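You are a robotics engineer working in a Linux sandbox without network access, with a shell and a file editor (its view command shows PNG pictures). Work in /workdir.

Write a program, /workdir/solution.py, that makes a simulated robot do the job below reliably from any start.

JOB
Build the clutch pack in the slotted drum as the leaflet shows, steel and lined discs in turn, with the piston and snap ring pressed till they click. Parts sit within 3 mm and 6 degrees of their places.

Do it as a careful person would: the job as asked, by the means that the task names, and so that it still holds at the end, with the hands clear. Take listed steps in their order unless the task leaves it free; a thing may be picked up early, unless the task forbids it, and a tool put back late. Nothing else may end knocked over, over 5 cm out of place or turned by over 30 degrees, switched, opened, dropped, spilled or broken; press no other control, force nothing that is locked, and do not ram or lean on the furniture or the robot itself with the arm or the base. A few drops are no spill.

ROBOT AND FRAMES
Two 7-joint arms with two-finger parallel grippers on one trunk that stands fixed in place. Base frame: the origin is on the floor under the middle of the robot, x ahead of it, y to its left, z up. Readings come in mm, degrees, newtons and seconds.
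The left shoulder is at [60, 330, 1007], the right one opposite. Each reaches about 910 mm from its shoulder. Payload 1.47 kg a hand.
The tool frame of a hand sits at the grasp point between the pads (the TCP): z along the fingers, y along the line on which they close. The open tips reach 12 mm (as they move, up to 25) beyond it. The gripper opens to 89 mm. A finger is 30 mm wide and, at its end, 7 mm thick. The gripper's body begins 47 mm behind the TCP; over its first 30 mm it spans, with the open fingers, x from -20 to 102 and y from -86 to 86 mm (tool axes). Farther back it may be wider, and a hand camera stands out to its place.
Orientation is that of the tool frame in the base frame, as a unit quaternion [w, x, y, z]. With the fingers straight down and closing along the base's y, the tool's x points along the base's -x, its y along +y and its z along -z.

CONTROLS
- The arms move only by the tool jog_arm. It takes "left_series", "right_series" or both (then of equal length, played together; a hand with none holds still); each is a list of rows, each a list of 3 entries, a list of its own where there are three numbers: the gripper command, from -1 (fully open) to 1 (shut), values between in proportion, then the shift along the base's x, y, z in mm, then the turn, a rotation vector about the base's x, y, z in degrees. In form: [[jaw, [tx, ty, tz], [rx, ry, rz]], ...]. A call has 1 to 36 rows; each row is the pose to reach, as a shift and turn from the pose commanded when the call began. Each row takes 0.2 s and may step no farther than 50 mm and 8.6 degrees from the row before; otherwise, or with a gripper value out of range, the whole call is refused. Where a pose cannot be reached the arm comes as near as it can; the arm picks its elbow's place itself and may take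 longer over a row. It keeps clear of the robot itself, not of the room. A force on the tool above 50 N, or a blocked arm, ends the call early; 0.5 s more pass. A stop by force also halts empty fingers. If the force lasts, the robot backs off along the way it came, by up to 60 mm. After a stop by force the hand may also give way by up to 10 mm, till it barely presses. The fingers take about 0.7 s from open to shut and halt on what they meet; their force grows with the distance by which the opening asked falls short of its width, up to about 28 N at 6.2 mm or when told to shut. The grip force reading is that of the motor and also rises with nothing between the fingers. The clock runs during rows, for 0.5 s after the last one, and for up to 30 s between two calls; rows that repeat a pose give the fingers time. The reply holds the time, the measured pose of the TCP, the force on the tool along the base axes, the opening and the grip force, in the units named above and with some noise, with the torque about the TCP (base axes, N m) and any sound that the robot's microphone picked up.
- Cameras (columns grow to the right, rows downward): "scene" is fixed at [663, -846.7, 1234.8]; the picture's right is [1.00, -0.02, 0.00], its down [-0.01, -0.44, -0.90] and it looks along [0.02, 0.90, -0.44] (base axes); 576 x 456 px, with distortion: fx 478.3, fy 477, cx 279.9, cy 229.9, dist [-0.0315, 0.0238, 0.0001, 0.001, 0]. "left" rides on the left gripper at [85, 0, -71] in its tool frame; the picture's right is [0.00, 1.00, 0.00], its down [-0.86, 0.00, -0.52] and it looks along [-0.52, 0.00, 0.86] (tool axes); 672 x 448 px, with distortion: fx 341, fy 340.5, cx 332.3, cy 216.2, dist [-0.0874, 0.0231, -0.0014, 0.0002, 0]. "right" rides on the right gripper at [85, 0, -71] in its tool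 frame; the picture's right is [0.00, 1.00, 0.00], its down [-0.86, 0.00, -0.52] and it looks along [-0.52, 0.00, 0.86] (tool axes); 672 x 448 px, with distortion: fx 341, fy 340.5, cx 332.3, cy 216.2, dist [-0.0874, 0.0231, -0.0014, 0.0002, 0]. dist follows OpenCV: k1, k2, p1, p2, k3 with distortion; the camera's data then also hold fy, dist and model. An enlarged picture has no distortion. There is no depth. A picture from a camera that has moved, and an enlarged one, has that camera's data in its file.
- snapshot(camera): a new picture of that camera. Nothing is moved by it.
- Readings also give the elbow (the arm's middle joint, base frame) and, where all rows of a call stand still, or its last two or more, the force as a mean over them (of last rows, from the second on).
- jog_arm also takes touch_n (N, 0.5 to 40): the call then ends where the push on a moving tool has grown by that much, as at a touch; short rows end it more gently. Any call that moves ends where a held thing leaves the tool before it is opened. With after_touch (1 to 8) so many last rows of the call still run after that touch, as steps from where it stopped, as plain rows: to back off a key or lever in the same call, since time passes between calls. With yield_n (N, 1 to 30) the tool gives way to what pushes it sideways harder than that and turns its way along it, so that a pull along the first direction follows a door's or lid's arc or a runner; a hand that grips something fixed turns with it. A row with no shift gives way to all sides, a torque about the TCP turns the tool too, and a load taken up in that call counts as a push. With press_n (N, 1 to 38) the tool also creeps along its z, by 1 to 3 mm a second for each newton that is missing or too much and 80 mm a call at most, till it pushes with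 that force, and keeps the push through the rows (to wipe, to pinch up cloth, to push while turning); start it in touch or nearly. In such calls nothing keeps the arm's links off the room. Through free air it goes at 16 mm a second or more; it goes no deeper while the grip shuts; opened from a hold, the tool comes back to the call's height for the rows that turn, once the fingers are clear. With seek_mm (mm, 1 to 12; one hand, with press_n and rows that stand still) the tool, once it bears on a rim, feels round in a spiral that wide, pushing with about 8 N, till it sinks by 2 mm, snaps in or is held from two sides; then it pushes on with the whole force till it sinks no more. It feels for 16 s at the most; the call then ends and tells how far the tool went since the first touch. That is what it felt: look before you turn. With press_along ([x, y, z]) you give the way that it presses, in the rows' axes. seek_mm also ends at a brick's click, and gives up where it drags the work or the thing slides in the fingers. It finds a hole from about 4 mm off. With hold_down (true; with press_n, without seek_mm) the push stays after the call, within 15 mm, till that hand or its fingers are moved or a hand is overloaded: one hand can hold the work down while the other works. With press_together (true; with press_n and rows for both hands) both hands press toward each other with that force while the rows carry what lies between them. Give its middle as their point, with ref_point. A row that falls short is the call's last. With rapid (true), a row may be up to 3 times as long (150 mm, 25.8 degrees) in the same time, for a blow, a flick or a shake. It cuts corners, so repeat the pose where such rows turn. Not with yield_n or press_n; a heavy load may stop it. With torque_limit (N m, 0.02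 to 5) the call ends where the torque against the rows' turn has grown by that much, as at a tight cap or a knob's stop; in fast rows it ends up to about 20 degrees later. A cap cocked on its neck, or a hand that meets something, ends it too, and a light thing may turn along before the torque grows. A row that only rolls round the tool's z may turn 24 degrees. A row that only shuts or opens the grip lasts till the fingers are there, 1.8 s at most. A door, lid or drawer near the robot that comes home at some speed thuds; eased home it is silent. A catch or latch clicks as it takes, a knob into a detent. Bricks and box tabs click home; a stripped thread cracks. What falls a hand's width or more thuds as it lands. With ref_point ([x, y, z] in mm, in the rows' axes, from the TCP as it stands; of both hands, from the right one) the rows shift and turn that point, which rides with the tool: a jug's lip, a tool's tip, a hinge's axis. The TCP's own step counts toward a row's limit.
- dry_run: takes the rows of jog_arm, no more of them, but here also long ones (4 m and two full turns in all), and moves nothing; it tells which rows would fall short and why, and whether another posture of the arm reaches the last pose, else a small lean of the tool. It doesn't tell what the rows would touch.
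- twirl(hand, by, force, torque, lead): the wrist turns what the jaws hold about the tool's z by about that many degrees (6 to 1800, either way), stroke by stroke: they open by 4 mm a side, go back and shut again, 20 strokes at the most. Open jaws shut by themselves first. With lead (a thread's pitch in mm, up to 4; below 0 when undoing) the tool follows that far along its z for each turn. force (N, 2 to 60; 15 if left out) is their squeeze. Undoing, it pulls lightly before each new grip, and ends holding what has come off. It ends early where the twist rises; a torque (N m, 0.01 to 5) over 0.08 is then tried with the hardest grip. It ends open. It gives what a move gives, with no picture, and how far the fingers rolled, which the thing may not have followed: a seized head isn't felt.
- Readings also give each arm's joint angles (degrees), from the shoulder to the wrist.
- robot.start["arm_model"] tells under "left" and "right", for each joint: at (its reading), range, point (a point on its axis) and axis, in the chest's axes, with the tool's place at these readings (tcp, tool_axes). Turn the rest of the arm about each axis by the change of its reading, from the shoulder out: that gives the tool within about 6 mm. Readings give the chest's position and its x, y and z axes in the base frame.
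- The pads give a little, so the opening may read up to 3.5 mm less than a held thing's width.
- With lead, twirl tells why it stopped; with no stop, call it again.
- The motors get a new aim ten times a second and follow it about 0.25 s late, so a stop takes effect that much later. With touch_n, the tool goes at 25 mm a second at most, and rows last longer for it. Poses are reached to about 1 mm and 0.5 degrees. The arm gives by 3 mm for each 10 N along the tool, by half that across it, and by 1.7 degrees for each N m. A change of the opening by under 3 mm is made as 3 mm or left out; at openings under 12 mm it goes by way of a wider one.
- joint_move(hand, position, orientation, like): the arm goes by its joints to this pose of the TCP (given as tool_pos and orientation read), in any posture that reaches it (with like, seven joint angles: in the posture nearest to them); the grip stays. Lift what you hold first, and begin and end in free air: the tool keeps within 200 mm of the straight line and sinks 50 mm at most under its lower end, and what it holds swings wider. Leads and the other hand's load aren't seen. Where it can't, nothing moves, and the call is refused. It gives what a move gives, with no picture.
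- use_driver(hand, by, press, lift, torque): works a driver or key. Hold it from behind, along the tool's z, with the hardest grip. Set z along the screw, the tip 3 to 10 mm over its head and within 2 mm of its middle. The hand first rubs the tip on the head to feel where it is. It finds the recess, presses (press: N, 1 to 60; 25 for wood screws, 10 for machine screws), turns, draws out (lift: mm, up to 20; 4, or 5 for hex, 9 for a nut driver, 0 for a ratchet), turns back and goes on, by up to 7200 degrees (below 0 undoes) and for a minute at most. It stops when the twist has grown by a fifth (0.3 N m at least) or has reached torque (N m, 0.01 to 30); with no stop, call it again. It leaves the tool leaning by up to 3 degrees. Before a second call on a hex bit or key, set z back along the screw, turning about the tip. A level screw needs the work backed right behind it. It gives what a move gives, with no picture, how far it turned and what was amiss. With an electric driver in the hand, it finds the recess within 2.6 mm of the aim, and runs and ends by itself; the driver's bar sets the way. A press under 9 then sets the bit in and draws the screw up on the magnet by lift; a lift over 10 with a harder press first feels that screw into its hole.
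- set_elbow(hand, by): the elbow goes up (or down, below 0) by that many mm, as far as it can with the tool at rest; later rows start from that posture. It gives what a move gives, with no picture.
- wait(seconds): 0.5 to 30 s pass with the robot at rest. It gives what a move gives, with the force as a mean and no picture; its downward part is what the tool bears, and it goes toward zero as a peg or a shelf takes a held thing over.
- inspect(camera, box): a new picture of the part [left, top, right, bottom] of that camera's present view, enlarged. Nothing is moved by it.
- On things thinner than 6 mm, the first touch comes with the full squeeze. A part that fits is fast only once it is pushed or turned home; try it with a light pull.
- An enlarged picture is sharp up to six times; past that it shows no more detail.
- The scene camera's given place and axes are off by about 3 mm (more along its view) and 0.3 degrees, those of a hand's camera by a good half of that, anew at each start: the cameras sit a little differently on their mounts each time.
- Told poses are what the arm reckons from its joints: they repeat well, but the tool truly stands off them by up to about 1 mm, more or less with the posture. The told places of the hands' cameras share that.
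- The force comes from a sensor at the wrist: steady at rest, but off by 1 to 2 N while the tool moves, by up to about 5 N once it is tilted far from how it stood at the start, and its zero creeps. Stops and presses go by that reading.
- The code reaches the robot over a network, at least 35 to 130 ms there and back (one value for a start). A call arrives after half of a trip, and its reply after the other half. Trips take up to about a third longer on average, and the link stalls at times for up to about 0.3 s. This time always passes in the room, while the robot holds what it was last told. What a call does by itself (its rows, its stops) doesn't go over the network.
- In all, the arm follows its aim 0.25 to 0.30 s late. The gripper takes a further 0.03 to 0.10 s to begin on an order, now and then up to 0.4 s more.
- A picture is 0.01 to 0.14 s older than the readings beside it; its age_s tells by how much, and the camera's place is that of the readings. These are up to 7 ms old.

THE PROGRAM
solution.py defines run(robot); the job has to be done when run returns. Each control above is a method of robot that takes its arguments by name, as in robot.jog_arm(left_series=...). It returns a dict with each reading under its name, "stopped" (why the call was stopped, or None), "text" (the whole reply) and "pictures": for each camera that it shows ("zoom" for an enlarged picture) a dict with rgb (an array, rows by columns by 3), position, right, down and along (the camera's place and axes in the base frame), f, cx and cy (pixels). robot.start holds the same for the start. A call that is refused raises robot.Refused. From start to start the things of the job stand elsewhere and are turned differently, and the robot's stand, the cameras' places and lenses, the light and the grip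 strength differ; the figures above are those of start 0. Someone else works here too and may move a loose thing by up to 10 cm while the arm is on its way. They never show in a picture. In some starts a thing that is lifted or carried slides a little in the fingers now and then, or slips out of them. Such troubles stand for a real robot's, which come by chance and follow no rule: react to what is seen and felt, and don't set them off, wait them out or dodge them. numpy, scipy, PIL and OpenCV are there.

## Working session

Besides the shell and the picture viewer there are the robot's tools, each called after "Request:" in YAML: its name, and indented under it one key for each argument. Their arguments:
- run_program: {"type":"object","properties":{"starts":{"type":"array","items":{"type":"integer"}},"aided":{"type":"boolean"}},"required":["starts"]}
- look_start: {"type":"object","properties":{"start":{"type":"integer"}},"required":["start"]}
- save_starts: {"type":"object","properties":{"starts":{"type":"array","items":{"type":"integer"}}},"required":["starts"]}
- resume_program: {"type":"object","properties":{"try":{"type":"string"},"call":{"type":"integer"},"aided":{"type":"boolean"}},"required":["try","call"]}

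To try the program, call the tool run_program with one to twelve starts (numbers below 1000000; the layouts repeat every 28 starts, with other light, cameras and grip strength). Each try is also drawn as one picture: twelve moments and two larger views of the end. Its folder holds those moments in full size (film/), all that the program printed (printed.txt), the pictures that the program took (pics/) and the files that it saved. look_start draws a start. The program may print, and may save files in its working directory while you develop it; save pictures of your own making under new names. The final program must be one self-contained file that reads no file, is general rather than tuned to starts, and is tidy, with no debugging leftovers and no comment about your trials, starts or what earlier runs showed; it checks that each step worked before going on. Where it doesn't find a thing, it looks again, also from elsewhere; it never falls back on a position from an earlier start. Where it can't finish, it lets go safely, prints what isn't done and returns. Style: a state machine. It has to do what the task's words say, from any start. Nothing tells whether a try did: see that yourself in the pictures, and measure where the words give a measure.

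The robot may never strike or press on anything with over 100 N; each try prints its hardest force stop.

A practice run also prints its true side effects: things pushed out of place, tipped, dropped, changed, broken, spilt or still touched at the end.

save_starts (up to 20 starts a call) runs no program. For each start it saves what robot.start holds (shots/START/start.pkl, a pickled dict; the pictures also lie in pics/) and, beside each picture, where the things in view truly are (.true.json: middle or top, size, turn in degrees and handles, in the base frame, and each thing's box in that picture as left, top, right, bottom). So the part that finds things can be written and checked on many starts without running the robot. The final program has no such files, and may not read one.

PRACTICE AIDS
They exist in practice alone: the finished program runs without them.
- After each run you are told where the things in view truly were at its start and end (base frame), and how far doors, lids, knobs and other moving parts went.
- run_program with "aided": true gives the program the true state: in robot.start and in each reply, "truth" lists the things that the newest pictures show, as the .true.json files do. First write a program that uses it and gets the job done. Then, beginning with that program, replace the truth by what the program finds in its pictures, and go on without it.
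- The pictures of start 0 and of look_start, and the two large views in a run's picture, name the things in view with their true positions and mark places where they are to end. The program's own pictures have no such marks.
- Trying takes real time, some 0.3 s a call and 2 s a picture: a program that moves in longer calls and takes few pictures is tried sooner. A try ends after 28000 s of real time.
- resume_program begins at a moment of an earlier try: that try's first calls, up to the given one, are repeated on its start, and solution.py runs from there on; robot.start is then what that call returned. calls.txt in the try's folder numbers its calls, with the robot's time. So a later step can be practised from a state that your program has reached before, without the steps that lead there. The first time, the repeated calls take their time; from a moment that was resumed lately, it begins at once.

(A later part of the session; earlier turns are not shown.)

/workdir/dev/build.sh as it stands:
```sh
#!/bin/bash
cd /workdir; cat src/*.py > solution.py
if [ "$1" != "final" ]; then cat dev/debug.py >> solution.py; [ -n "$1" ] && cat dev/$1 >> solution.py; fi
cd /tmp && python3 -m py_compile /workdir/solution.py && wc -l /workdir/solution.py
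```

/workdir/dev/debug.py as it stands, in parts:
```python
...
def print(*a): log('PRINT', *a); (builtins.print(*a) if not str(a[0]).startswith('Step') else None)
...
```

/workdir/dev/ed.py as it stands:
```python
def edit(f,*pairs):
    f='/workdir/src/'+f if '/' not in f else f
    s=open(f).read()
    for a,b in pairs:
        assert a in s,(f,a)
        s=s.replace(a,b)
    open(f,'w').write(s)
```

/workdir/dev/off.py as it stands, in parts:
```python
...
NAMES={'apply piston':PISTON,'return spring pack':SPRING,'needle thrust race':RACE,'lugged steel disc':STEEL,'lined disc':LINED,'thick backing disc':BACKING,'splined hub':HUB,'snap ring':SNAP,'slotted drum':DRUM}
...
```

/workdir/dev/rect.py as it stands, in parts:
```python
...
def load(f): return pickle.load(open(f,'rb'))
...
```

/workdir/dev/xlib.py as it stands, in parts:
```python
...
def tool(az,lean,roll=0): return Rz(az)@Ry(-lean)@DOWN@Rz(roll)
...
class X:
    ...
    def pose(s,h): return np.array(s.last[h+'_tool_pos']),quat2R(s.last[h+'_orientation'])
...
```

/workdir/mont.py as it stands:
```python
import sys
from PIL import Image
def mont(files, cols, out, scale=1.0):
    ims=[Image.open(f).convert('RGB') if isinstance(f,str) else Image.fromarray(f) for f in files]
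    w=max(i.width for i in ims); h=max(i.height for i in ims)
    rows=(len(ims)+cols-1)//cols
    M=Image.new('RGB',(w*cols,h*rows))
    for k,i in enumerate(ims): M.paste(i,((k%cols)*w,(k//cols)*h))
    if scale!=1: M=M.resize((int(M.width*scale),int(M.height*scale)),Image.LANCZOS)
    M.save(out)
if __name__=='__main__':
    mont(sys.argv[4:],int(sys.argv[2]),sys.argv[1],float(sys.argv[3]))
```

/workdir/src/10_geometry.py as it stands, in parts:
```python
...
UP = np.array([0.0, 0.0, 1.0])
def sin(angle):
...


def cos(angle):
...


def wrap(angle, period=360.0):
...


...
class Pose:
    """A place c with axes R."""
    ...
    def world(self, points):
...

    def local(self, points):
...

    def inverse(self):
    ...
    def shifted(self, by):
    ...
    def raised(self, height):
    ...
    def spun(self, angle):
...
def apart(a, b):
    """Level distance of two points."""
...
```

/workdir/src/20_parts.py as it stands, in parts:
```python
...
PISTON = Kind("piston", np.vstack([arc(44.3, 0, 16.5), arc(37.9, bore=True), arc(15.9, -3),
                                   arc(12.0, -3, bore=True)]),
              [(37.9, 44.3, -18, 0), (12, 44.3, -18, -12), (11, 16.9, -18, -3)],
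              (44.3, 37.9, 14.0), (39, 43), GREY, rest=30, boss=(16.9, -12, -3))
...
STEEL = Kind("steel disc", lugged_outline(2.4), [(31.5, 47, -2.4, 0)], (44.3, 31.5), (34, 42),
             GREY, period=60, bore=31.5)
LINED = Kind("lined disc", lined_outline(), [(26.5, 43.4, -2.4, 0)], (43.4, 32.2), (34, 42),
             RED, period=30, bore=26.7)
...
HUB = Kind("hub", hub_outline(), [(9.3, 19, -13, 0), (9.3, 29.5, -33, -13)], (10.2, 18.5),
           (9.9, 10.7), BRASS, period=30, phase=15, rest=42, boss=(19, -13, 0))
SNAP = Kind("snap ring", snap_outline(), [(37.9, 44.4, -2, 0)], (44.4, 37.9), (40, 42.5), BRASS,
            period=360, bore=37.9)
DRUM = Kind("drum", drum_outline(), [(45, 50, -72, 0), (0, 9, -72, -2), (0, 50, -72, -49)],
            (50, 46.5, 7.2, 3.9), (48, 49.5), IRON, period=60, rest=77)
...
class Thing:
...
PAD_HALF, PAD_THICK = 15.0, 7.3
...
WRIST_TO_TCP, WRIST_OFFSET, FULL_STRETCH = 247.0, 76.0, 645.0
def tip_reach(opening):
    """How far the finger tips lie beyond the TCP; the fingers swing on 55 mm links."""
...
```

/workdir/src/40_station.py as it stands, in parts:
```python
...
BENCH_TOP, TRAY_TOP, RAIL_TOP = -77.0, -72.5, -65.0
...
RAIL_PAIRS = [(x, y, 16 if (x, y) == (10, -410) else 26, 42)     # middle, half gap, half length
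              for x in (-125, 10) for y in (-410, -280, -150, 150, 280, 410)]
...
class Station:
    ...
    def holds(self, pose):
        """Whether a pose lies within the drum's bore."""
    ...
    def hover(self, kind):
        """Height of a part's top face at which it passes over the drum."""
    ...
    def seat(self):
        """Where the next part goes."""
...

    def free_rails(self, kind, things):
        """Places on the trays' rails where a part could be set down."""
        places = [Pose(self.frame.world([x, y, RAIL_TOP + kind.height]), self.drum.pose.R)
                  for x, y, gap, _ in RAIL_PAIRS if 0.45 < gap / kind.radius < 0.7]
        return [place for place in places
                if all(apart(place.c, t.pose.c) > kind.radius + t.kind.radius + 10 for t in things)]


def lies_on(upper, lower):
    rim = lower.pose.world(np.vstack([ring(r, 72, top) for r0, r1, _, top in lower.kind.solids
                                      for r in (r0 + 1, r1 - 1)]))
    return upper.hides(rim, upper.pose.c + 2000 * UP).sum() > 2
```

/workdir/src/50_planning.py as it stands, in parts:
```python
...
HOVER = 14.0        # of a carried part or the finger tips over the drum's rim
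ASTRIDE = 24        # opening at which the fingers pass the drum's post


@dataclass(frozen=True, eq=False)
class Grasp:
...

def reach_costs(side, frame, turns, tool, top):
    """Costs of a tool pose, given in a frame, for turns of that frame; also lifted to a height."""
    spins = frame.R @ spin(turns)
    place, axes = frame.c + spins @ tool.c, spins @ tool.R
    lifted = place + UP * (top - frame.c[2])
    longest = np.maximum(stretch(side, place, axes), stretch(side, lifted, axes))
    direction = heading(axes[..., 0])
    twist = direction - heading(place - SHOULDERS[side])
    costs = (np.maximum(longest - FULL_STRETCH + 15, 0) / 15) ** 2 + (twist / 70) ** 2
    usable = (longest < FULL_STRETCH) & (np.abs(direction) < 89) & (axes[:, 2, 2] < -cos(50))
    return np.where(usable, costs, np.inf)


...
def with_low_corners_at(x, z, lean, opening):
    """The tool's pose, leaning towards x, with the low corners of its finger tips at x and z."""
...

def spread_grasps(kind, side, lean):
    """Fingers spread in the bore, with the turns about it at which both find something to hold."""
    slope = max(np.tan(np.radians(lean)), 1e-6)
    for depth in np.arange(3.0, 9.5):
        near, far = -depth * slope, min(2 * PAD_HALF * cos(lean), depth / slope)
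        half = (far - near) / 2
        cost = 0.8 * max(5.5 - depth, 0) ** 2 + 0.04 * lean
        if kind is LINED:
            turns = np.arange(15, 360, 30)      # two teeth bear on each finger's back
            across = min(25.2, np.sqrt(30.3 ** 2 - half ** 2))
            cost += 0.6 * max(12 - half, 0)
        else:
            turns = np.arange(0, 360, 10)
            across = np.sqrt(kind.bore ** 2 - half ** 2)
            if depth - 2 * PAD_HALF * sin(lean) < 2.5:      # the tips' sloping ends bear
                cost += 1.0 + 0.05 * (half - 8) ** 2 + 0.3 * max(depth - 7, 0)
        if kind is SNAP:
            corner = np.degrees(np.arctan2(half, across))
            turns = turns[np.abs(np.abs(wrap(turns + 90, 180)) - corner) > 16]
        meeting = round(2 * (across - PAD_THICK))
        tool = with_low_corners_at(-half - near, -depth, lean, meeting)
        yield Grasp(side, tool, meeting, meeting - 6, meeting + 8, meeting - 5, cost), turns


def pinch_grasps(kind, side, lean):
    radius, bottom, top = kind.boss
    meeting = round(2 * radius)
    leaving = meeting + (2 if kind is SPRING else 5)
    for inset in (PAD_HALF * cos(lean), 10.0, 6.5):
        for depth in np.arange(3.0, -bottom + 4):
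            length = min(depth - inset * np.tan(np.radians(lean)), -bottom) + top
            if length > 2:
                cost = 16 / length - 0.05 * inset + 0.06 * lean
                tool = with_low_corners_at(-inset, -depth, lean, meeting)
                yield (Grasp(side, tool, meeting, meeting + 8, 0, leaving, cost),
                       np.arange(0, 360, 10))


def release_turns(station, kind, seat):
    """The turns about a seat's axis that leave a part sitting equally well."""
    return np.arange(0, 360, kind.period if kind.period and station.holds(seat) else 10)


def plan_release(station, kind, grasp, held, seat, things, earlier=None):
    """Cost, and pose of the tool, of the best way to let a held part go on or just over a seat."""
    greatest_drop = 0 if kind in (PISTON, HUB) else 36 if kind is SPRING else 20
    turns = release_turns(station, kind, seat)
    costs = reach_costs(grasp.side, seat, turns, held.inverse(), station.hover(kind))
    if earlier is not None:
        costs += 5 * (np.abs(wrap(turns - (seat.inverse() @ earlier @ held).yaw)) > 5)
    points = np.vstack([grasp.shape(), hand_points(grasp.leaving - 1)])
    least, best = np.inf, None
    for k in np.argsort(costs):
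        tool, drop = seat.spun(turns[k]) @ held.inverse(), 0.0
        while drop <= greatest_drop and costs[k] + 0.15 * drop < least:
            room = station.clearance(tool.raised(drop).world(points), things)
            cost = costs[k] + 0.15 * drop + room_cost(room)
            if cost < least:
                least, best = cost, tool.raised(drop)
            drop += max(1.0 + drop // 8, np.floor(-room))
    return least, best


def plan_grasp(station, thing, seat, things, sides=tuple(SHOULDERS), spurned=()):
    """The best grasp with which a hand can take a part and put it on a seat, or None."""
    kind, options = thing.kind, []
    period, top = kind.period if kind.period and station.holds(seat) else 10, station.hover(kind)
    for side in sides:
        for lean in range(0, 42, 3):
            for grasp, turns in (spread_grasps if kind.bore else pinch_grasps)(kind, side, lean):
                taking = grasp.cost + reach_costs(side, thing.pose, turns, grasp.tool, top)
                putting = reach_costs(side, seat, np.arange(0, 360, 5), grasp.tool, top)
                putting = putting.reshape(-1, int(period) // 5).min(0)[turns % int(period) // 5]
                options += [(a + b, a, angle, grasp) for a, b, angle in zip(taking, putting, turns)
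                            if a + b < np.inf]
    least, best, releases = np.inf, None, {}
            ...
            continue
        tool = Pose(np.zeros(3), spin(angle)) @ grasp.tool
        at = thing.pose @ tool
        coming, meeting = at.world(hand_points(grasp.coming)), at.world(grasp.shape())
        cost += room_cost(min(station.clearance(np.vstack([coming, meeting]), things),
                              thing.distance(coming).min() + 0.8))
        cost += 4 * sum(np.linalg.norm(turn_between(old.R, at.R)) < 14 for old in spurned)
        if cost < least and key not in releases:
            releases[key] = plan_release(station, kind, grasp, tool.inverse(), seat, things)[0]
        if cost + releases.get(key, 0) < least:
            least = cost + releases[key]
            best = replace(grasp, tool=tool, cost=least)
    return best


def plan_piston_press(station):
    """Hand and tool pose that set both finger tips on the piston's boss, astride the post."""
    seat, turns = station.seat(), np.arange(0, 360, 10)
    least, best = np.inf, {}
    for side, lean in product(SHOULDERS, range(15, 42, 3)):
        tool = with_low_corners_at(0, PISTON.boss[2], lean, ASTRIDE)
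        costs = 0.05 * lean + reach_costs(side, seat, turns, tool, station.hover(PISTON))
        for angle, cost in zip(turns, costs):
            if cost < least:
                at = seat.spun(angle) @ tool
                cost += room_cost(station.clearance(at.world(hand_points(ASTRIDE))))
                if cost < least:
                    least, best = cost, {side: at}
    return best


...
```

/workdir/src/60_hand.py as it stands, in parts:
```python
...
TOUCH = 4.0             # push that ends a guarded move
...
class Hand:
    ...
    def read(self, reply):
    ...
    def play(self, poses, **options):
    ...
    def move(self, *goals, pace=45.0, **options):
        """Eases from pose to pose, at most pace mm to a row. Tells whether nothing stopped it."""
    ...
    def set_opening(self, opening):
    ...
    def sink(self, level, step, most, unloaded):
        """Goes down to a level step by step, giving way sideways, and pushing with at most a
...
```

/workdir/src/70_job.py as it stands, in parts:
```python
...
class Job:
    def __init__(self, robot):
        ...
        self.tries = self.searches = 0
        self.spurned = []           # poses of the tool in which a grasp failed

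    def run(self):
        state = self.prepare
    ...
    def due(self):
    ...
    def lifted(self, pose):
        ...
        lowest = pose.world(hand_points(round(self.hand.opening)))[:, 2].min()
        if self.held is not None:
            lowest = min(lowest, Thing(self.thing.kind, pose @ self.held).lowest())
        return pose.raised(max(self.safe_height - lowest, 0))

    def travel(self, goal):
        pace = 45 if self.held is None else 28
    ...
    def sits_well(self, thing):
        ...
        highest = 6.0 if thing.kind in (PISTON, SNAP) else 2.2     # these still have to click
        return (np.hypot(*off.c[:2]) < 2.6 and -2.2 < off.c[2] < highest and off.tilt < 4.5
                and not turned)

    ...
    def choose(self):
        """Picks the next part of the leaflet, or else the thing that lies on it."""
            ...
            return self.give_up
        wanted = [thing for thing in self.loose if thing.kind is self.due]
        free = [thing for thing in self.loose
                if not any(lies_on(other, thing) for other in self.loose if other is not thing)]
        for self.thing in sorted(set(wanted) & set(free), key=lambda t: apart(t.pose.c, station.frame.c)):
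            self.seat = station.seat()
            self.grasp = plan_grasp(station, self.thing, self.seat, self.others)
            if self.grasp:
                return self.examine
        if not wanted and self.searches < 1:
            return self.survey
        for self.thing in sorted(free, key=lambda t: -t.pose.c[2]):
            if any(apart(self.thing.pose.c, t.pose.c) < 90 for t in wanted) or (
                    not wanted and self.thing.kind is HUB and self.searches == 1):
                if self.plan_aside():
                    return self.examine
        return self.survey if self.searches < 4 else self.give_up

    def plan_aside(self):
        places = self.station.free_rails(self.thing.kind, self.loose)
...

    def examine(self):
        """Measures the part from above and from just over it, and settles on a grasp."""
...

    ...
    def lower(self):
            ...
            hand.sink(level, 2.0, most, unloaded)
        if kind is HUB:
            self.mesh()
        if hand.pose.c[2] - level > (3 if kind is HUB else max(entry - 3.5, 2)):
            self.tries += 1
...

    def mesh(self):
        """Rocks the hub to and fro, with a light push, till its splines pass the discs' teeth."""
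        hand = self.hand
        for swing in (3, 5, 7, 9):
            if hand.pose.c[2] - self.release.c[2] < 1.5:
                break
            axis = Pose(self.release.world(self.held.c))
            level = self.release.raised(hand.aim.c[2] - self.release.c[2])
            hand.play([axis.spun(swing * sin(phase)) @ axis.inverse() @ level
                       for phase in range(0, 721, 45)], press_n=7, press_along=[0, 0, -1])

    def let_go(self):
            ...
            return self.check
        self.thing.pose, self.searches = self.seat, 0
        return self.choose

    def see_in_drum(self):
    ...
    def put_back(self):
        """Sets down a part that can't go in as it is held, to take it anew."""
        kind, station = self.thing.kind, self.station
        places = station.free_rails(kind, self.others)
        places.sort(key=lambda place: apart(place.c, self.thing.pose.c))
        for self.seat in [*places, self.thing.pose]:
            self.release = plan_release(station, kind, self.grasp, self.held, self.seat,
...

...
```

```bash
cd /workdir && cp -r src /tmp/src_035 && python3 - <<'E'
import sys; sys.path.insert(0,'dev')
from ed import edit
edit('50_planning.py',
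('''def reach_costs(side, frame, turns, tool, top):
    """Costs of a tool pose, given in a frame, for turns of that frame; also lifted to a height."""''',
'''def reach_costs(side, frame, turns, tool, top, spare=0.0):
    """Costs of a tool pose, given in a frame, for turns of that frame; also lifted to a height."""'''),
('''    usable = (longest < FULL_STRETCH) & (np.abs(direction) < 89) & (axes[:, 2, 2] < -cos(50))
''','''    usable = ((longest < FULL_STRETCH - spare) & (np.abs(direction) < 89 - spare)
              & (axes[:, 2, 2] < -cos(50)))
'''),
('''    for depth in np.arange(3.0, 9.5):
        near, far = -depth * slope, min(2 * PAD_HALF * cos(lean), depth / slope)
        half = (far - near) / 2
        cost = 0.8 * max(5.5 - depth, 0) ** 2 + 0.04 * lean
''','''    deepest = 9 * cos(lean) + 7.5 * sin(lean) - 2.4     # keeps the pads' backing off the part
    for depth in np.arange(2.0, deepest):
        near, far = -depth * slope, min(2 * PAD_HALF * cos(lean), depth / slope)
        half, far_depth = (far - near) / 2, depth - 2 * PAD_HALF * sin(lean)
        cost = 0.8 * max(5.5 - depth, 0) ** 2 + 0.04 * lean
'''),
('''            if depth - 2 * PAD_HALF * sin(lean) < 2.5:      # the tips' sloping ends bear
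                cost += 1.0 + 0.05 * (half - 8) ** 2 + 0.3 * max(depth - 7, 0)
''','''            wedge = half / kind.bore / slope    # lift that the tips' sloping ends give to the part
            if far_depth < -1.5 and wedge < 0.9:
                cost += 2 * wedge ** 2 + 0.3 * max(depth - 7, 0)
            elif far_depth > 3.5 or lean == 0:
                cost += 0.3 * max(5.5 - far_depth, 0) ** 2
            else:
                continue
'''),
('''def plan_release(station, kind, grasp, held, seat, things, earlier=None):''',
 '''def plan_release(station, kind, grasp, held, seat, things, earlier=None, spare=0.0):'''),
('''held.inverse(), station.hover(kind))
''','''held.inverse(), station.hover(kind), spare)
'''),
('''            releases[key] = plan_release(station, kind, grasp, tool.inverse(), seat, things)[0]
''','''            releases[key] = plan_release(station, kind, grasp, tool.inverse(), seat, things,
                                         spare=5.0)[0]
'''))
edit('70_job.py',
('''        return (np.hypot(*off.c[:2]) < 2.6 and -2.2 < off.c[2] < highest and off.tilt < 4.5
                and not turned)''','''        return np.hypot(*off.c[:2]) < 2.6 and off.c[2] < highest and off.tilt < 4.5 and not turned'''),
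('''        wanted = [thing for thing in self.loose if thing.kind is self.due]
''','''        wanted = [thing for thing in self.loose if thing.kind is self.due]
        wanted = [thing for thing in wanted if station.holds(thing.pose)] or wanted
'''),
('''        if not wanted and self.searches < 1:
            return self.survey
        for self.thing in sorted(free, key=lambda t: -t.pose.c[2]):
            if any(apart(self.thing.pose.c, t.pose.c) < 90 for t in wanted) or (
                    not wanted and self.thing.kind is HUB and self.searches == 1):
                if self.plan_aside():
                    return self.examine
''','''        if not wanted and self.searches < 1:
            return self.survey
        for self.thing in sorted(free, key=lambda t: -t.pose.c[2]):
            near = any(apart(self.thing.pose.c, t.pose.c) < 90 for t in wanted)
            may_hide = not wanted and self.thing.kind in (PISTON, HUB)
            if (near or may_hide) and self.moved[self.thing.kind] < 1 + near and self.plan_aside():
                return self.examine
'''),
('''        self.spurned = []           # poses of the tool in which a grasp failed
''','''        self.spurned = []           # poses of the tool in which a grasp failed
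        self.moved = Counter()      # kinds that were set aside in this step
'''),
('''        self.spurned = []
        return self.choose''','''        self.spurned, self.moved = [], Counter()
        return self.choose'''),
('''        self.thing.pose, self.searches = self.seat, 0
''','''        self.thing.pose, self.searches = self.seat, 0
        self.moved[self.thing.kind] += 1
'''),
('''            if self.held is not None:
                return self.carry
            hand.move(at.shifted(5 * out), touch_n=TOUCH)
            hand.set_opening(grasp.coming)
''','''            if self.held is not None and (grasp.tool @ self.held).tilt < 9:
                return self.carry
            hand.move(at.shifted(out), pace=6, touch_n=TOUCH)
            hand.set_opening(grasp.coming)
            self.held = None
'''),
('''        if kind is HUB:
            self.mesh()
''','''        if kind is HUB:
            self.mesh(level, unloaded)
'''),
('''    def mesh(self):
        """Rocks the hub to and fro, with a light push, till its splines pass the discs' teeth."""
        hand = self.hand
        for swing in (3, 5, 7, 9):
            if hand.pose.c[2] - self.release.c[2] < 1.5:
                break
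            axis = Pose(self.release.world(self.held.c))
            level = self.release.raised(hand.aim.c[2] - self.release.c[2])
            hand.play([axis.spun(swing * sin(phase)) @ axis.inverse() @ level
                       for phase in range(0, 721, 45)], press_n=7, press_along=[0, 0, -1])
''','''    def mesh(self, level, unloaded):
        """Rocks the hub to and fro, with a light push, till its splines pass the discs' teeth."""
        hand, swing = self.hand, 2.5
        fading = np.linspace(1, 0, 13) * sin(60 * np.arange(1, 14))
        while hand.pose.c[2] > level + 1.2 and swing < 20:
            axis, height = Pose(hand.aim.world(self.held.c)), hand.pose.c[2]
            hand.move(*[axis.spun(swing * share) @ axis.inverse() @ hand.aim for share in fading])
            hand.sink(level, 1.5, 5.0, unloaded)
            swing *= 1.0 if hand.pose.c[2] < height - 1 else 1.35
'''),
('''        kind, station = self.thing.kind, self.station
        places = station.free_rails(kind, self.others)
''','''        kind, station = self.thing.kind, self.station
        self.spurned.append(self.thing.pose @ self.grasp.tool)
        places = station.free_rails(kind, self.others)
'''))
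E
timeout 560 python3 dev/t12.py 2>&1 | cut -c1-420
```

```text
_start1|18s|pist l l9 d12 a-0 h0 c3|spri l l12 d10 a-0 h14 c7|thru l l9 d7 a-85 h6 c5|stee l l27 d5 a3 h3 c2|line r l21 d8 a8 h7 c3|stee l l27 d5 a-2 h6 c3|line l l12 d5 a-16 h3 c2|stee l l27 d5 a-3 h6 c3|line r l18 d7 a12 h5 c3|line l l18 d7 a-13 h5 c3|back l l30 d5 a-48 h4 c3|hub r l21 d12 a-7 h0 c3|snap r l24 d3 a51 h5 c10
start10|19s|pist l l24 d12 a1 h0 c4|spri r l12 d10 a10 h14 c6|thru r l9 d7 a86 h6 c6|stee l l27 d5 a-3 h3 c2|line r l12 d5 a14 h4 c2|stee l l27 d5 a-7 h6 c3|line r l12 d5 a13 h3 c2|stee l l27 d5 a-2 h6 c3|line r l12 d5 a-10 h3 c2|stee l l30 d5 a-65 h6 c4|line r l12 d5 a5 h3 c2|back l l27 d5 a40 h4 c3|hub r l12 d12 a-11 h0 c2|snap r l39 d4 a-48 h6 c8
start11|19s|pist l l21 d12 a-10 h0 c4|spri r l12 d10 a-0 h14 c7|thru r l9 d7 a87 h6 c6|stee l l27 d5 a6 h3 c2|line r l12 d5 a-9 h4 c2|stee l l27 d5 a-7 h6 c3|line r l12 d5 a-12 h3 c2|stee l l27 d5 a-11 h6 c3|line r l12 d5 a11 h3 c2|stee l l27 d5 a-7 h6 c3|line r l12 d5 a17 h3 c2|back l l27 d5 a7 h4 c2|hub r l12 d12 a-7 h0 c2|snap r l27 d2 a-21 h4 c12
start12|24s|pist r l18 d12 a50 h0 c4|spri r l12 d10 a-0 h14 c7|thru r l9 d7 a85 h6 c6|stee l l27 d5 a-2 h3 c2|line r l12 d5 a-12 h4 c2|stee l l27 d5 a-7 h6 c3|line r l12 d5 a11 h3 c2|stee l l27 d5 a10 h6 c3|line r l12 d5 a13 h3 c2|stee l l27 d5 a-15 h6 c3|line* r l12 d5 a25 h3 c2|back l l36 d5 a-3 h4 c3|hub r l12 d12 a30 h0 c2|snap r l21 d5 a-24 h7 c5
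start13|20s|pist l l21 d12 a-10 h0 c4|spri r l12 d10 a-1 h14 c7|thru r l9 d7 a85 h6 c6|stee l l27 d5 a-4 h3 c2|line r l12 d5 a-6 h4 c2|stee r l27 d5 a48 h6 c3|line r l12 d5 a14 h3 c2|stee l l27 d5 a-13 h6 c3|line r l12 d5 a12 h3 c2|line r l12 d5 a13 h3 c2|back l l27 d5 a1 h4 c2|hub r l12 d12 a-15 h0 c2|snap r l21 d7 a2 h8 c4
_start2|22s|pist l l21 d12 a1 h0 c4|spri r l15 d10 a40 h14 c7|thru r l9 d7 a86 h6 c6|stee l l27 d5 a-4 h3 c2|line r l12 d5 a10 h4 c2|stee l l27 d5 a-2 h6 c3|line r l12 d5 a-12 h3 c2|stee l l27 d5 a-7 h6 c3|line r l12 d5 a13 h3 c2|stee l l30 d5 a-4 h6 c3|line r l12 d5 a-12 h3 c2|back l l27 d5 a-3 h4 c2|hub r l12 d12 a-6 h0 c2|snap r l21 d7 a0 h8 c4
_start3|17s|pist l l21 d12 a1 h0 c4|spri r l12 d8 a30 h12 c7|thru r l9 d7 a85 h6 c6|stee l l27 d5 a-4 h3 c3|line r l12 d5 a16 h4 c2|stee l l27 d5 a-3 h6 c3|line r l12 d5 a10 h3 c2|stee l l27 d5 a-7 h6 c3|line r l12 d5 a-9 h3 c2|stee l l27 d5 a-14 h6 c3|line r l12 d5 a13 h3 c2|back l l27 d5 a-1 h4 c2|hub r l12 d12 a-8 h0 c2|snap r l33 d5 a-28 h7 c4
_start4|17s|pist l l21 d12 a-10 h0 c4|spri r l15 d10 a-0 h14 c7|thru r l9 d7 a85 h6 c6|stee l l27 d5 a-7 h3 c2|line r l12 d5 a11 h4 c2|stee l l30 d5 a-2 h6 c3|line r l12 d5 a-8 h3 c2|stee l l27 d5 a-52 h6 c3|line r l12 d5 a15 h3 c2|line* r l12 d5 a18 h3 c2|back l l27 d5 a5 h4 c2|hub r l12 d12 a-20 h0 c2|snap r l21 d7 a1 h8 c4
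_start5|20s|pist l l15 d12 a-10 h0 c3|spri l l15 d10 a-10 h14 c7|thru l l12 d7 a-85 h6 c6|stee l l27 d5 a-2 h3 c2|line r l15 d6 a15 h5 c2|stee l l27 d5 a-7 h6 c3|line r l15 d4 a4 h2 c7|stee l l27 d5 a7 h6 c3|line r l15 d6 a13 h4 c2|stee l l30 d5 a-51 h6 c3|line r l15 d6 a10 h4 c2|back l l27 d5 a10 h4 c2|hub r l15 d12 a-28 h0 c2|snap r l27 d5 a10 h7 c3
_start6|18s|pist l l21 d12 a-5 h0 c4|spri r l12 d10 a-0 h14 c7|thru r l9 d7 a85 h6 c6|stee l l27 d5 a-57 h3 c3|line r l18 d6 a-11 h5 c4|stee l l27 d5 a-1 h6 c3|line r l12 d5 a-12 h3 c2|stee l l27 d5 a-8 h6 c3|line r l12 d5 a10 h3 c2|line r l12 d5 a18 h3 c2|back l l27 d5 a2 h4 c2|hub r l12 d12 a-4 h0 c2|snap r l21 d7 a6 h8 c4
_start7|17s|pist r l9 d12 a40 h0 c3|spri r l15 d10 a-1 h14 c7|thru r l9 d7 a85 h6 c6|stee l l27 d5 a-3 h3 c2|line r l12 d5 a18 h4 c2|stee l l27 d5 a-12 h6 c3|line r l12 d5 a8 h3 c2|stee l l27 d5 a-15 h6 c3|line r l12 d5 a-8 h3 c2|line r l12 d5 a-12 h3 c2|back l l27 d5 a56 h4 c3|hub r l12 d12 a10 h0 c2|snap r l27 d5 a23 h7 c3
_start9|19s|pist l l27 d12 a1 h0 c5|spri r l15 d10 a-0 h14 c7|thru r l9 d7 a85 h6 c6|stee l l27 d5 a-4 h3 c2|line r l21 d6 a-14 h5 c4|stee l l27 d5 a1 h6 c3|line r l12 d5 a-8 h3 c2|stee r l27 d5 a63 h6 c3|line r l12 d5 a5 h3 c2|stee l l39 d4 a-7 h5 c6|line r l12 d5 a18 h3 c2|back l l27 d5 a0 h4 c2|hub r l12 d12 a-17 h0 c2|snap r l27 d5 a27 h7 c3
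_start8|18s|pist NONE [ 22. 303. -44.] t1|spri r l3 d6 a49 h10 c7|thru r l3 d5 a85 h4 c5|stee r l27 d5 a26 h3 c2|line r l12 d5 a-9 h4 c2|stee r l30 d5 a8 h6 c3|line r l12 d5 a-17 h3 c2|stee l l36 d5 a-58 h6 c3|line r l12 d5 a18 h3 c2|line* r l12 d4 a41 h2 c6|back l l36 d5 a9 h4 c3|hub r l9 d12 a-20 h0 c2|snap r l3 d6 a-2 h8 c2
```

```bash
cd /workdir && python3 - <<'E'
import sys; sys.path.insert(0,'dev')
from ed import edit
s=open('src/50_planning.py').read()
a=s.index('def spread_grasps'); b=s.index('def pinch_grasps')
s=s[:a]+'''def spread_grasps(kind, side, lean):
    """Fingers spread in the bore, with the turns about it at which both find something to hold."""
    slope = max(np.tan(np.radians(lean)), 1e-6)
    deepest = 9 * cos(lean) + 7.5 * sin(lean) - 2.4     # keeps the pads' backing off the part
    for depth in np.arange(2.0, deepest):
        near, far = -depth * slope, min(2 * PAD_HALF * cos(lean), depth / slope)
        half, far_depth = (far - near) / 2, depth - 2 * PAD_HALF * sin(lean)
        turns, across = np.arange(0, 360, 10), np.sqrt(kind.bore ** 2 - half ** 2)
        wedge = half / kind.bore / slope
        if kind is LINED:                       # two teeth bear on each finger's back
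            turns, across = np.arange(15, 360, 30), min(25.2, np.sqrt(30.3 ** 2 - half ** 2))
            cost = 0.8 * max(5.5 - depth, 0) ** 2 + 0.6 * max(12 - half, 0)
        elif far_depth >= 2:                    # both corners of each finger bear
            cost = 0.5 * max(5.5 - far_depth, 0) ** 2
        elif far_depth < -1.5 and wedge < 0.9:  # the sloping tips bear, and wedge the part off
            cost = 0.9 * max(5.5 - depth, 0) ** 2 + 2 * wedge ** 2 + 0.3 * max(depth - 7, 0)
        else:
            continue
        if kind is SNAP:
            corner = np.degrees(np.arctan2(half, across))
            turns = turns[np.abs(np.abs(wrap(turns + 90, 180)) - corner) > 16]
        meeting = round(2 * (across - PAD_THICK))
        tool = with_low_corners_at(-half - near, -depth, lean, meeting)
        yield (Grasp(side, tool, meeting, meeting - 6, meeting + 8, meeting - 5, cost + 0.04 * lean),
               turns)


'''+s[b:]
open('src/50_planning.py','w').write(s)
E
cat > dev/t13.py <<'E'
exec(open('/workdir/dev/off.py').read())
K={k.name:k for k in NAMES.values()}
S=pickle.load(open('tmp/scenes.pkl','rb'))
def scene(s,y=None):
    r=[r for r in S if r.endswith('start%d'%s)][0]
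    th=[Thing(K[n],Pose(c,R)) for n,c,R in S[r]]; drum=[t for t in th if t.kind is DRUM][0]
    d=np.array([0,0 if y is None else y-drum.pose.c[1],0])
    for t in th: t.pose=t.pose.shifted(d)
    th.remove(drum)
    j=object.__new__(Job); j.station=Station(drum.pose.spun(-60*round((drum.pose.yaw+90)/60)),[]); j.loose=th
    j.tries=j.searches=0; j.spurned=[]; j.moved=Counter(); return j
def play(s,y=None,only=None):
    j=scene(s,y); st=j.station; out=[]; t0=time.time()
    while len(st.stack)<14:
        have=[t for t in j.loose if t.kind is j.due]
        if not have or only and j.due not in only:
            if have: j.loose.remove(min(have,key=lambda t: apart(t.pose.c,st.frame.c)))
            st.stack.append(Thing(j.due,st.drum.pose.inverse()@st.seat())); continue
        nxt=j.choose()
        if nxt.__name__!='examine':
            out.append(f'{j.due.name[:4]} !!!!{nxt.__name__} {st.frame.local(have[0].pose.c).round()}'); j.thing=have[0]
        else:
            g,t=j.grasp,j.thing
            c2,tool=plan_release(st,t.kind,g,g.tool.inverse(),j.seat,j.others); drop=(tool@g.tool.inverse()).c[2]-j.seat.c[2]
            d=-g.tool.world([-15,0,tip_reach(g.meeting)])[2]
            out.append(f"{t.kind.name[:3]} {g.side[0]}{np.degrees(np.arccos(-g.tool.R[2,2])):.0f} d{d:.0f} h{drop:.0f} c{g.cost:.0f}")
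            if not st.holds(j.seat):
                out[-1]+=f'->{st.frame.local(j.seat.c)[:2].round().astype(int)}'; t.pose=j.seat; j.moved[t.kind]+=1; continue
        j.loose=j.others; st.stack.append(Thing(j.due,st.drum.pose.inverse()@st.seat())); j.tries=0; j.moved=Counter()
    print(s,f'y{st.frame.c[1]:.0f} {time.time()-t0:.0f}s',*out,sep='|',flush=True)
E
cat > tmp/a.py <<'E'
exec(open('/workdir/dev/t13.py').read())
for s in (1,2,3,4,5,6,7,8,9,10,11,12,13): 
    j=scene(s); print(s, round(j.station.frame.c[1]), [(t.kind.name[:3],j.station.frame.local(t.pose.c).round().astype(int).tolist(),round(t.pose.tilt),round(t.pose.yaw)) for t in j.loose if t.kind in (SNAP,PISTON,HUB)])
for s in (1,10,11,12): play(s,only=[SNAP])
play(8)
E
python3 tmp/a.py
```

```text
1 49 [('sna', [-129, -372, -65], 7, -91), ('pis', [-172, 280, -49], 14, 0), ('hub', [4, -442, -33], 0, 13)]
2 -49 [('pis', [-11, 352, -45], 2, 0), ('hub', [-101, -388, -29], 1, 14), ('sna', [-127, -410, -62], 1, -90)]
3 -50 [('pis', [-39, 434, -51], 7, 1), ('sna', [-125, -394, -64], 8, -89), ('hub', [-52, -375, -41], 1, -8)]
4 -50 [('pis', [-93, 306, -45], 1, 0), ('sna', [-135, -409, -62], 1, -89), ('hub', [-119, -141, -30], 2, -6)]
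5 1 [('pis', [-115, 271, -45], 1, 0), ('hub', [-120, -477, -37], 20, -5), ('sna', [-122, -424, -52], 18, -100)]
6 -50 [('pis', [-115, 330, -47], 12, 0), ('sna', [-129, -417, -62], 1, -84), ('hub', [-2, -398, -32], 1, -4)]
7 -49 [('pis', [-156, 162, -46], 1, 0), ('sna', [-126, -403, -63], 1, -97), ('hub', [-55, -217, -40], 1, 0)]
8 -149 [('sna', [-124, -407, -62], 1, -92), ('pis', [22, 303, -44], 1, 0), ('hub', [-37, -173, -33], 10, -6)]
9 -49 [('pis', [114, 331, -56], 5, 0), ('sna', [-125, -408, -62], 0, -93), ('hub', [14, -409, -32], 1, 3)]
10 -50 [('sna', [-115, -427, -64], 9, -90), ('pis', [42, 365, -47], 17, 1), ('hub', [-56, -294, -41], 1, 9)]
11 -50 [('sna', [-130, -389, -64], 7, -92), ('pis', [-26, 221, -46], 1, 0), ('hub', [66, -345, -40], 1, 13)]
12 -50 [('pis', [-156, 295, -44], 0, 0), ('sna', [-70, -396, -65], 6, -85), ('hub', [-178, -163, -36], 20, -8)]
13 -50 [('pis', [10, 296, -44], 2, 0), ('sna', [-122, -415, -62], 1, -88), ('hub', [12, -506, -45], 0, -15)]
1|y49 0s|sna r24 d3 h5 c10
10|y-50 0s|sna r39 d4 h6 c8
11|y-50 0s|sna r27 d2 h4 c13
12|y-50 0s|sna r21 d5 h7 c5
8|y-149 20s|pis l6 d12 h0 c2->[ 10 410]|pis l6 d12 h0 c2->[ 10 280]|pis r30 d11 h0 c7|spr r3 d6 h10 c7|thr r3 d5 h4 c5|ste l36 d5 h5 c3|lin r12 d5 h4 c2|ste r30 d5 h6 c3|lin r12 d5 h3 c2|ste r27 d5 h6 c3|lin r12 d5 h3 c2|hub r9 d12 h0 c2->[  10 -410]|lin r12 d4 h2 c6|bac l36 d5 h4 c3|hub r9 d12 h0 c2|sna r3 d6 h8 c2
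```

```bash
cd /workdir && python3 - <<'E'
import sys; sys.path.insert(0,'dev')
from ed import edit
s=open('src/40_station.py').read()
a=s.index('    def free_rails'); b=s.index('def lies_on')
s=s[:a]+'''    def free_places(self, kind, things):
        """Where a part could be set down: on free rails, and the piston also on a level disc."""
        bases = [(self.frame.world([x, y, RAIL_TOP]), None)
                 for x, y, gap, _ in RAIL_PAIRS if 0.45 < gap / kind.radius < 0.7]
        bases += [(disc.pose.c, disc) for disc in things
                  if kind is PISTON and disc.kind is STEEL and disc.pose.tilt < 3]
        return [Pose(base + kind.height * UP, self.drum.pose.spun(kind.phase).R)
                for base, under in bases
                if all(t is under or apart(base, t.pose.c) > kind.radius + t.kind.radius + 10
                       for t in things)]


'''+s[b:]
open('src/40_station.py','w').write(s)
edit('50_planning.py',
('''def release_turns(station, kind, seat):
    """The turns about a seat's axis that leave a part sitting equally well."""
    return np.arange(0, 360, kind.period if kind.period and station.holds(seat) else 10)


''',''),
('''    turns = release_turns(station, kind, seat)
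''','''    turns = np.arange(0, 360, kind.period or 10)
'''),
('''    period, top = kind.period if kind.period and station.holds(seat) else 10, station.hover(kind)
''','''    period, top = kind.period or 10, station.hover(kind)
'''),
('''def plan_piston_press''','''def plan_move(station, thing, things, direct_only):
    """Seat and grasp for the part that is due: the drum, or first a place where it lies better."""
    seat = station.seat()
    grasp = plan_grasp(station, thing, seat, things)
    best, least = (seat, grasp), grasp.cost if grasp else np.inf
    if least < AWKWARD or direct_only and grasp:
        return best
    for place in station.free_places(thing.kind, things):
        onward = plan_grasp(station, Thing(thing.kind, place), seat, things)
        grasp = onward and onward.cost + 2 < least and plan_grasp(station, thing, place, things)
        if grasp and max(grasp.cost, onward.cost) + 2 < least:
            best, least = (place, grasp), max(grasp.cost, onward.cost) + 2
    return best


def plan_aside(station, thing, things):
    """Seat and grasp with which a thing gets out of the way."""
    places = station.free_places(thing.kind, [thing, *things])
    for place in sorted(places, key=lambda place: apart(place.c, thing.pose.c)):
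        if grasp := plan_grasp(station, thing, place, things):
            return place, grasp
    return None, None


def plan_piston_press'''),
('''ASTRIDE = 24        # opening at which the fingers pass the drum's post
''','''ASTRIDE = 24        # opening at which the fingers pass the drum's post
AWKWARD = 7.5       # cost of a grasp from which a detour is considered
'''))
s=open('src/70_job.py').read()
a=s.index('    def plan_aside'); b=s.index('    def examine')
s=s[:a]+s[b:]
open('src/70_job.py','w').write(s)
edit('70_job.py',
('''            self.seat = station.seat()
            self.grasp = plan_grasp(station, self.thing, self.seat, self.others)
            if self.grasp:
''','''            self.seat, self.grasp = plan_move(station, self.thing, self.others, self.moved[self.due])
            if self.grasp:
'''),
('''            if (near or may_hide) and self.moved[self.thing.kind] < 1 + near and self.plan_aside():
                return self.examine
''','''            if (near or may_hide) and self.moved[self.thing.kind] < 1 + near:
                self.seat, self.grasp = plan_aside(station, self.thing, self.others)
                if self.grasp:
                    return self.examine
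'''),('free_rails','free_places'))
edit('dev/t13.py',("    th.remove(drum)\n","""    th.remove(drum)
    for kind,hider in ((STEEL,PISTON),(LINED,HUB)):
        if sum(t.kind is kind for t in th)<4:
            h=[t for t in th if t.kind is hider][0]; fr=drum.pose.spun(-60*round((drum.pose.yaw+90)/60)).spun(90)
            c=min([fr.world([x,yy,RAIL_TOP+2.4]) for x,yy,g,_ in RAIL_PAIRS],key=lambda c:apart(c,h.pose.c)); th.append(Thing(kind,Pose(c)))
"""))
E
cat > tmp/a.py <<'E'
exec(open('/workdir/dev/t13.py').read())
for s in (1,10,11,12): play(s,only=[SNAP])
play(8)
for s in (1,9,10,12): play(s,-150)
E
cat > tmp/b.py <<'E'
exec(open('/workdir/dev/t13.py').read())
for s in (1,8,9,10,12): play(s,150)
E
python3 tmp/b.py > tmp/b.txt & python3 tmp/a.py; wait; cat tmp/b.txt
```

```text
1|y49 5s|sna r0 d2 h0 c8->[-125 -410]|sna r30 d5 h7 c4
10|y-50 5s|sna r36 d5 h7 c6->[-125 -410]|sna r30 d5 h7 c4
11|y-50 5s|sna r0 d2 h0 c7->[  10 -280]|sna r30 d5 h7 c4
12|y-50 0s|sna r21 d5 h7 c5
8|y-149 21s|pis l6 d12 h0 c2->[-137  152]|pis r3 d11 h0 c2|spr r3 d6 h10 c7|thr r3 d5 h4 c5|ste l36 d5 h5 c3|lin r12 d5 h4 c2|ste r30 d5 h6 c3|lin r12 d5 h3 c2|ste l36 d6 h7 c3|lin r12 d5 h3 c2|ste r27 d5 h6 c3|hub r9 d12 h0 c2->[  10 -410]|lin r12 d4 h2 c6|bac l36 d5 h4 c3|hub r9 d12 h0 c2|sna r3 d6 h8 c2
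1|y-150 21s|pis r3 d11 h0 c2|spr r3 d7 h12 c5|thr r3 d5 h4 c5|ste r27 d5 h3 c2|lin r12 d5 h4 c2|ste r3 d6 h7 c2|lin r12 d5 h3 c2|ste l36 d5 h6 c3|lin r12 d5 h3 c2|ste r27 d5 h6 c3|lin r12 d5 h3 c2|bac l36 d5 h4 c3|hub r12 d12 h0 c2|sna r0 d2 h0 c8->[  10 -150]|sna r3 d6 h8 c2
9|y-150 18s|pis l30 d12 h0 c5->[-124  279]|pis r6 d12 h0 c2|spr r3 d6 h10 c6|thr r3 d5 h4 c5|ste l36 d4 h4 c6|lin r12 d5 h4 c2|ste r3 d6 h7 c3|lin r12 d5 h3 c2|ste r33 d5 h6 c3|lin r21 d6 h4 c4|ste l36 d5 h6 c3|lin r12 d5 h3 c2|bac r30 d5 h4 c3|hub r9 d12 h0 c2|sna r3 d6 h8 c2
10|y-150 20s|pis l24 d12 h0 c5->[-125  149]|pis r3 d11 h0 c2|spr r3 d8 h12 c5|thr r3 d5 h4 c5|ste l39 d5 h2 c4|lin r12 d5 h4 c2|ste r3 d6 h7 c2|lin r12 d5 h3 c2|ste r33 d5 h6 c3|lin r12 d5 h3 c2|ste r27 d5 h6 c3|lin r12 d5 h3 c2|bac r27 d5 h4 c2|hub r3 d9 h0 c2|sna r36 d5 h7 c6
12|y-150 20s|pis r3 d11 h0 c2|spr r3 d8 h12 c5|thr r3 d5 h4 c5|ste r27 d5 h3 c2|lin r12 d5 h4 c2|ste r3 d6 h7 c2|lin r12 d5 h3 c2|ste l36 d5 h6 c3|lin r12 d5 h3 c2|ste r27 d5 h6 c3|hub r0 d12 h0 c1->[-155   38]|lin r12 d5 h3 c2|bac r30 d5 h4 c2|hub r3 d9 h0 c2|sna r3 d6 h8 c4
1|y150 22s|pis l3 d11 h0 c2|spr l3 d7 h12 c5|thr l3 d5 h4 c5|ste l27 d5 h3 c2|lin l18 d7 h6 c2|ste l3 d6 h7 c2|lin l12 d5 h3 c2|ste l3 d6 h7 c2|lin l12 d5 h3 c2|ste l3 d6 h7 c2|lin r33 d8 h6 c5|bac l3 d6 h5 c3|hub r33 d12 h0 c4|sna r0 d2 h0 c8->[-125 -410]|sna l30 d5 h7 c4
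8|y150 15s|pis l3 d11 h0 c2|spr l3 d8 h12 c5|thr l3 d5 h4 c5|ste l27 d5 h3 c3|lin l12 d5 h4 c2|ste l30 d5 h6 c3|lin r33 d8 h6 c5|ste l3 d6 h7 c2|lin l12 d5 h3 c2|ste l3 d6 h7 c2|hub r0 d12 h0 c1->[  10 -410]|lin r36 d5 h2 c7|bac l3 d6 h5 c2|hub r33 d12 h0 c4|sna r36 d5 h7 c3
9|y150 16s|pis l30 d11 h0 c6|spr l3 d7 h12 c6|thr l3 d5 h4 c5|ste l33 d4 h3 c6|lin l18 d7 h6 c2|ste r36 d5 h6 c3|lin l12 d5 h3 c2|ste l3 d6 h7 c2|lin l33 d8 h6 c5|ste l27 d5 h6 c3|lin l12 d5 h3 c2|bac l3 d6 h5 c2|hub r33 d12 h0 c4|sna r36 d5 h7 c3
10|y150 18s|pis l27 d12 h0 c5|spr l3 d8 h12 c5|thr l3 d5 h4 c5|ste l24 d5 h3 c4|lin l15 d6 h5 c2|ste l3 d6 h7 c2|lin l12 d5 h3 c2|ste l3 d6 h7 c2|lin r33 d9 h7 c4|ste l3 d6 h7 c2|lin l12 d5 h3 c2|bac l3 d6 h5 c2|hub l21 d12 h0 c3|sna l39 d4 h6 c8
12|y150 19s|pis l3 d11 h0 c2|spr l3 d8 h12 c5|thr l3 d5 h4 c5|ste l3 d6 h7 c2|lin l15 d6 h5 c2|ste l3 d6 h7 c2|lin l30 d7 h5 c5|ste l3 d6 h7 c2|lin l12 d5 h3 c2|ste l3 d6 h7 c2|hub l0 d12 h0 c1->[-155   38]|lin l12 d5 h3 c2|bac l3 d6 h5 c2|hub l3 d9 h0 c2|sna r36 d4 h6 c6
```

```bash
cd /workdir && sed -i "s/if name == 'take': log('    joints'.*$/pass/" dev/debug.py && bash dev/build.sh
```

```text
1575 /workdir/solution.py
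```

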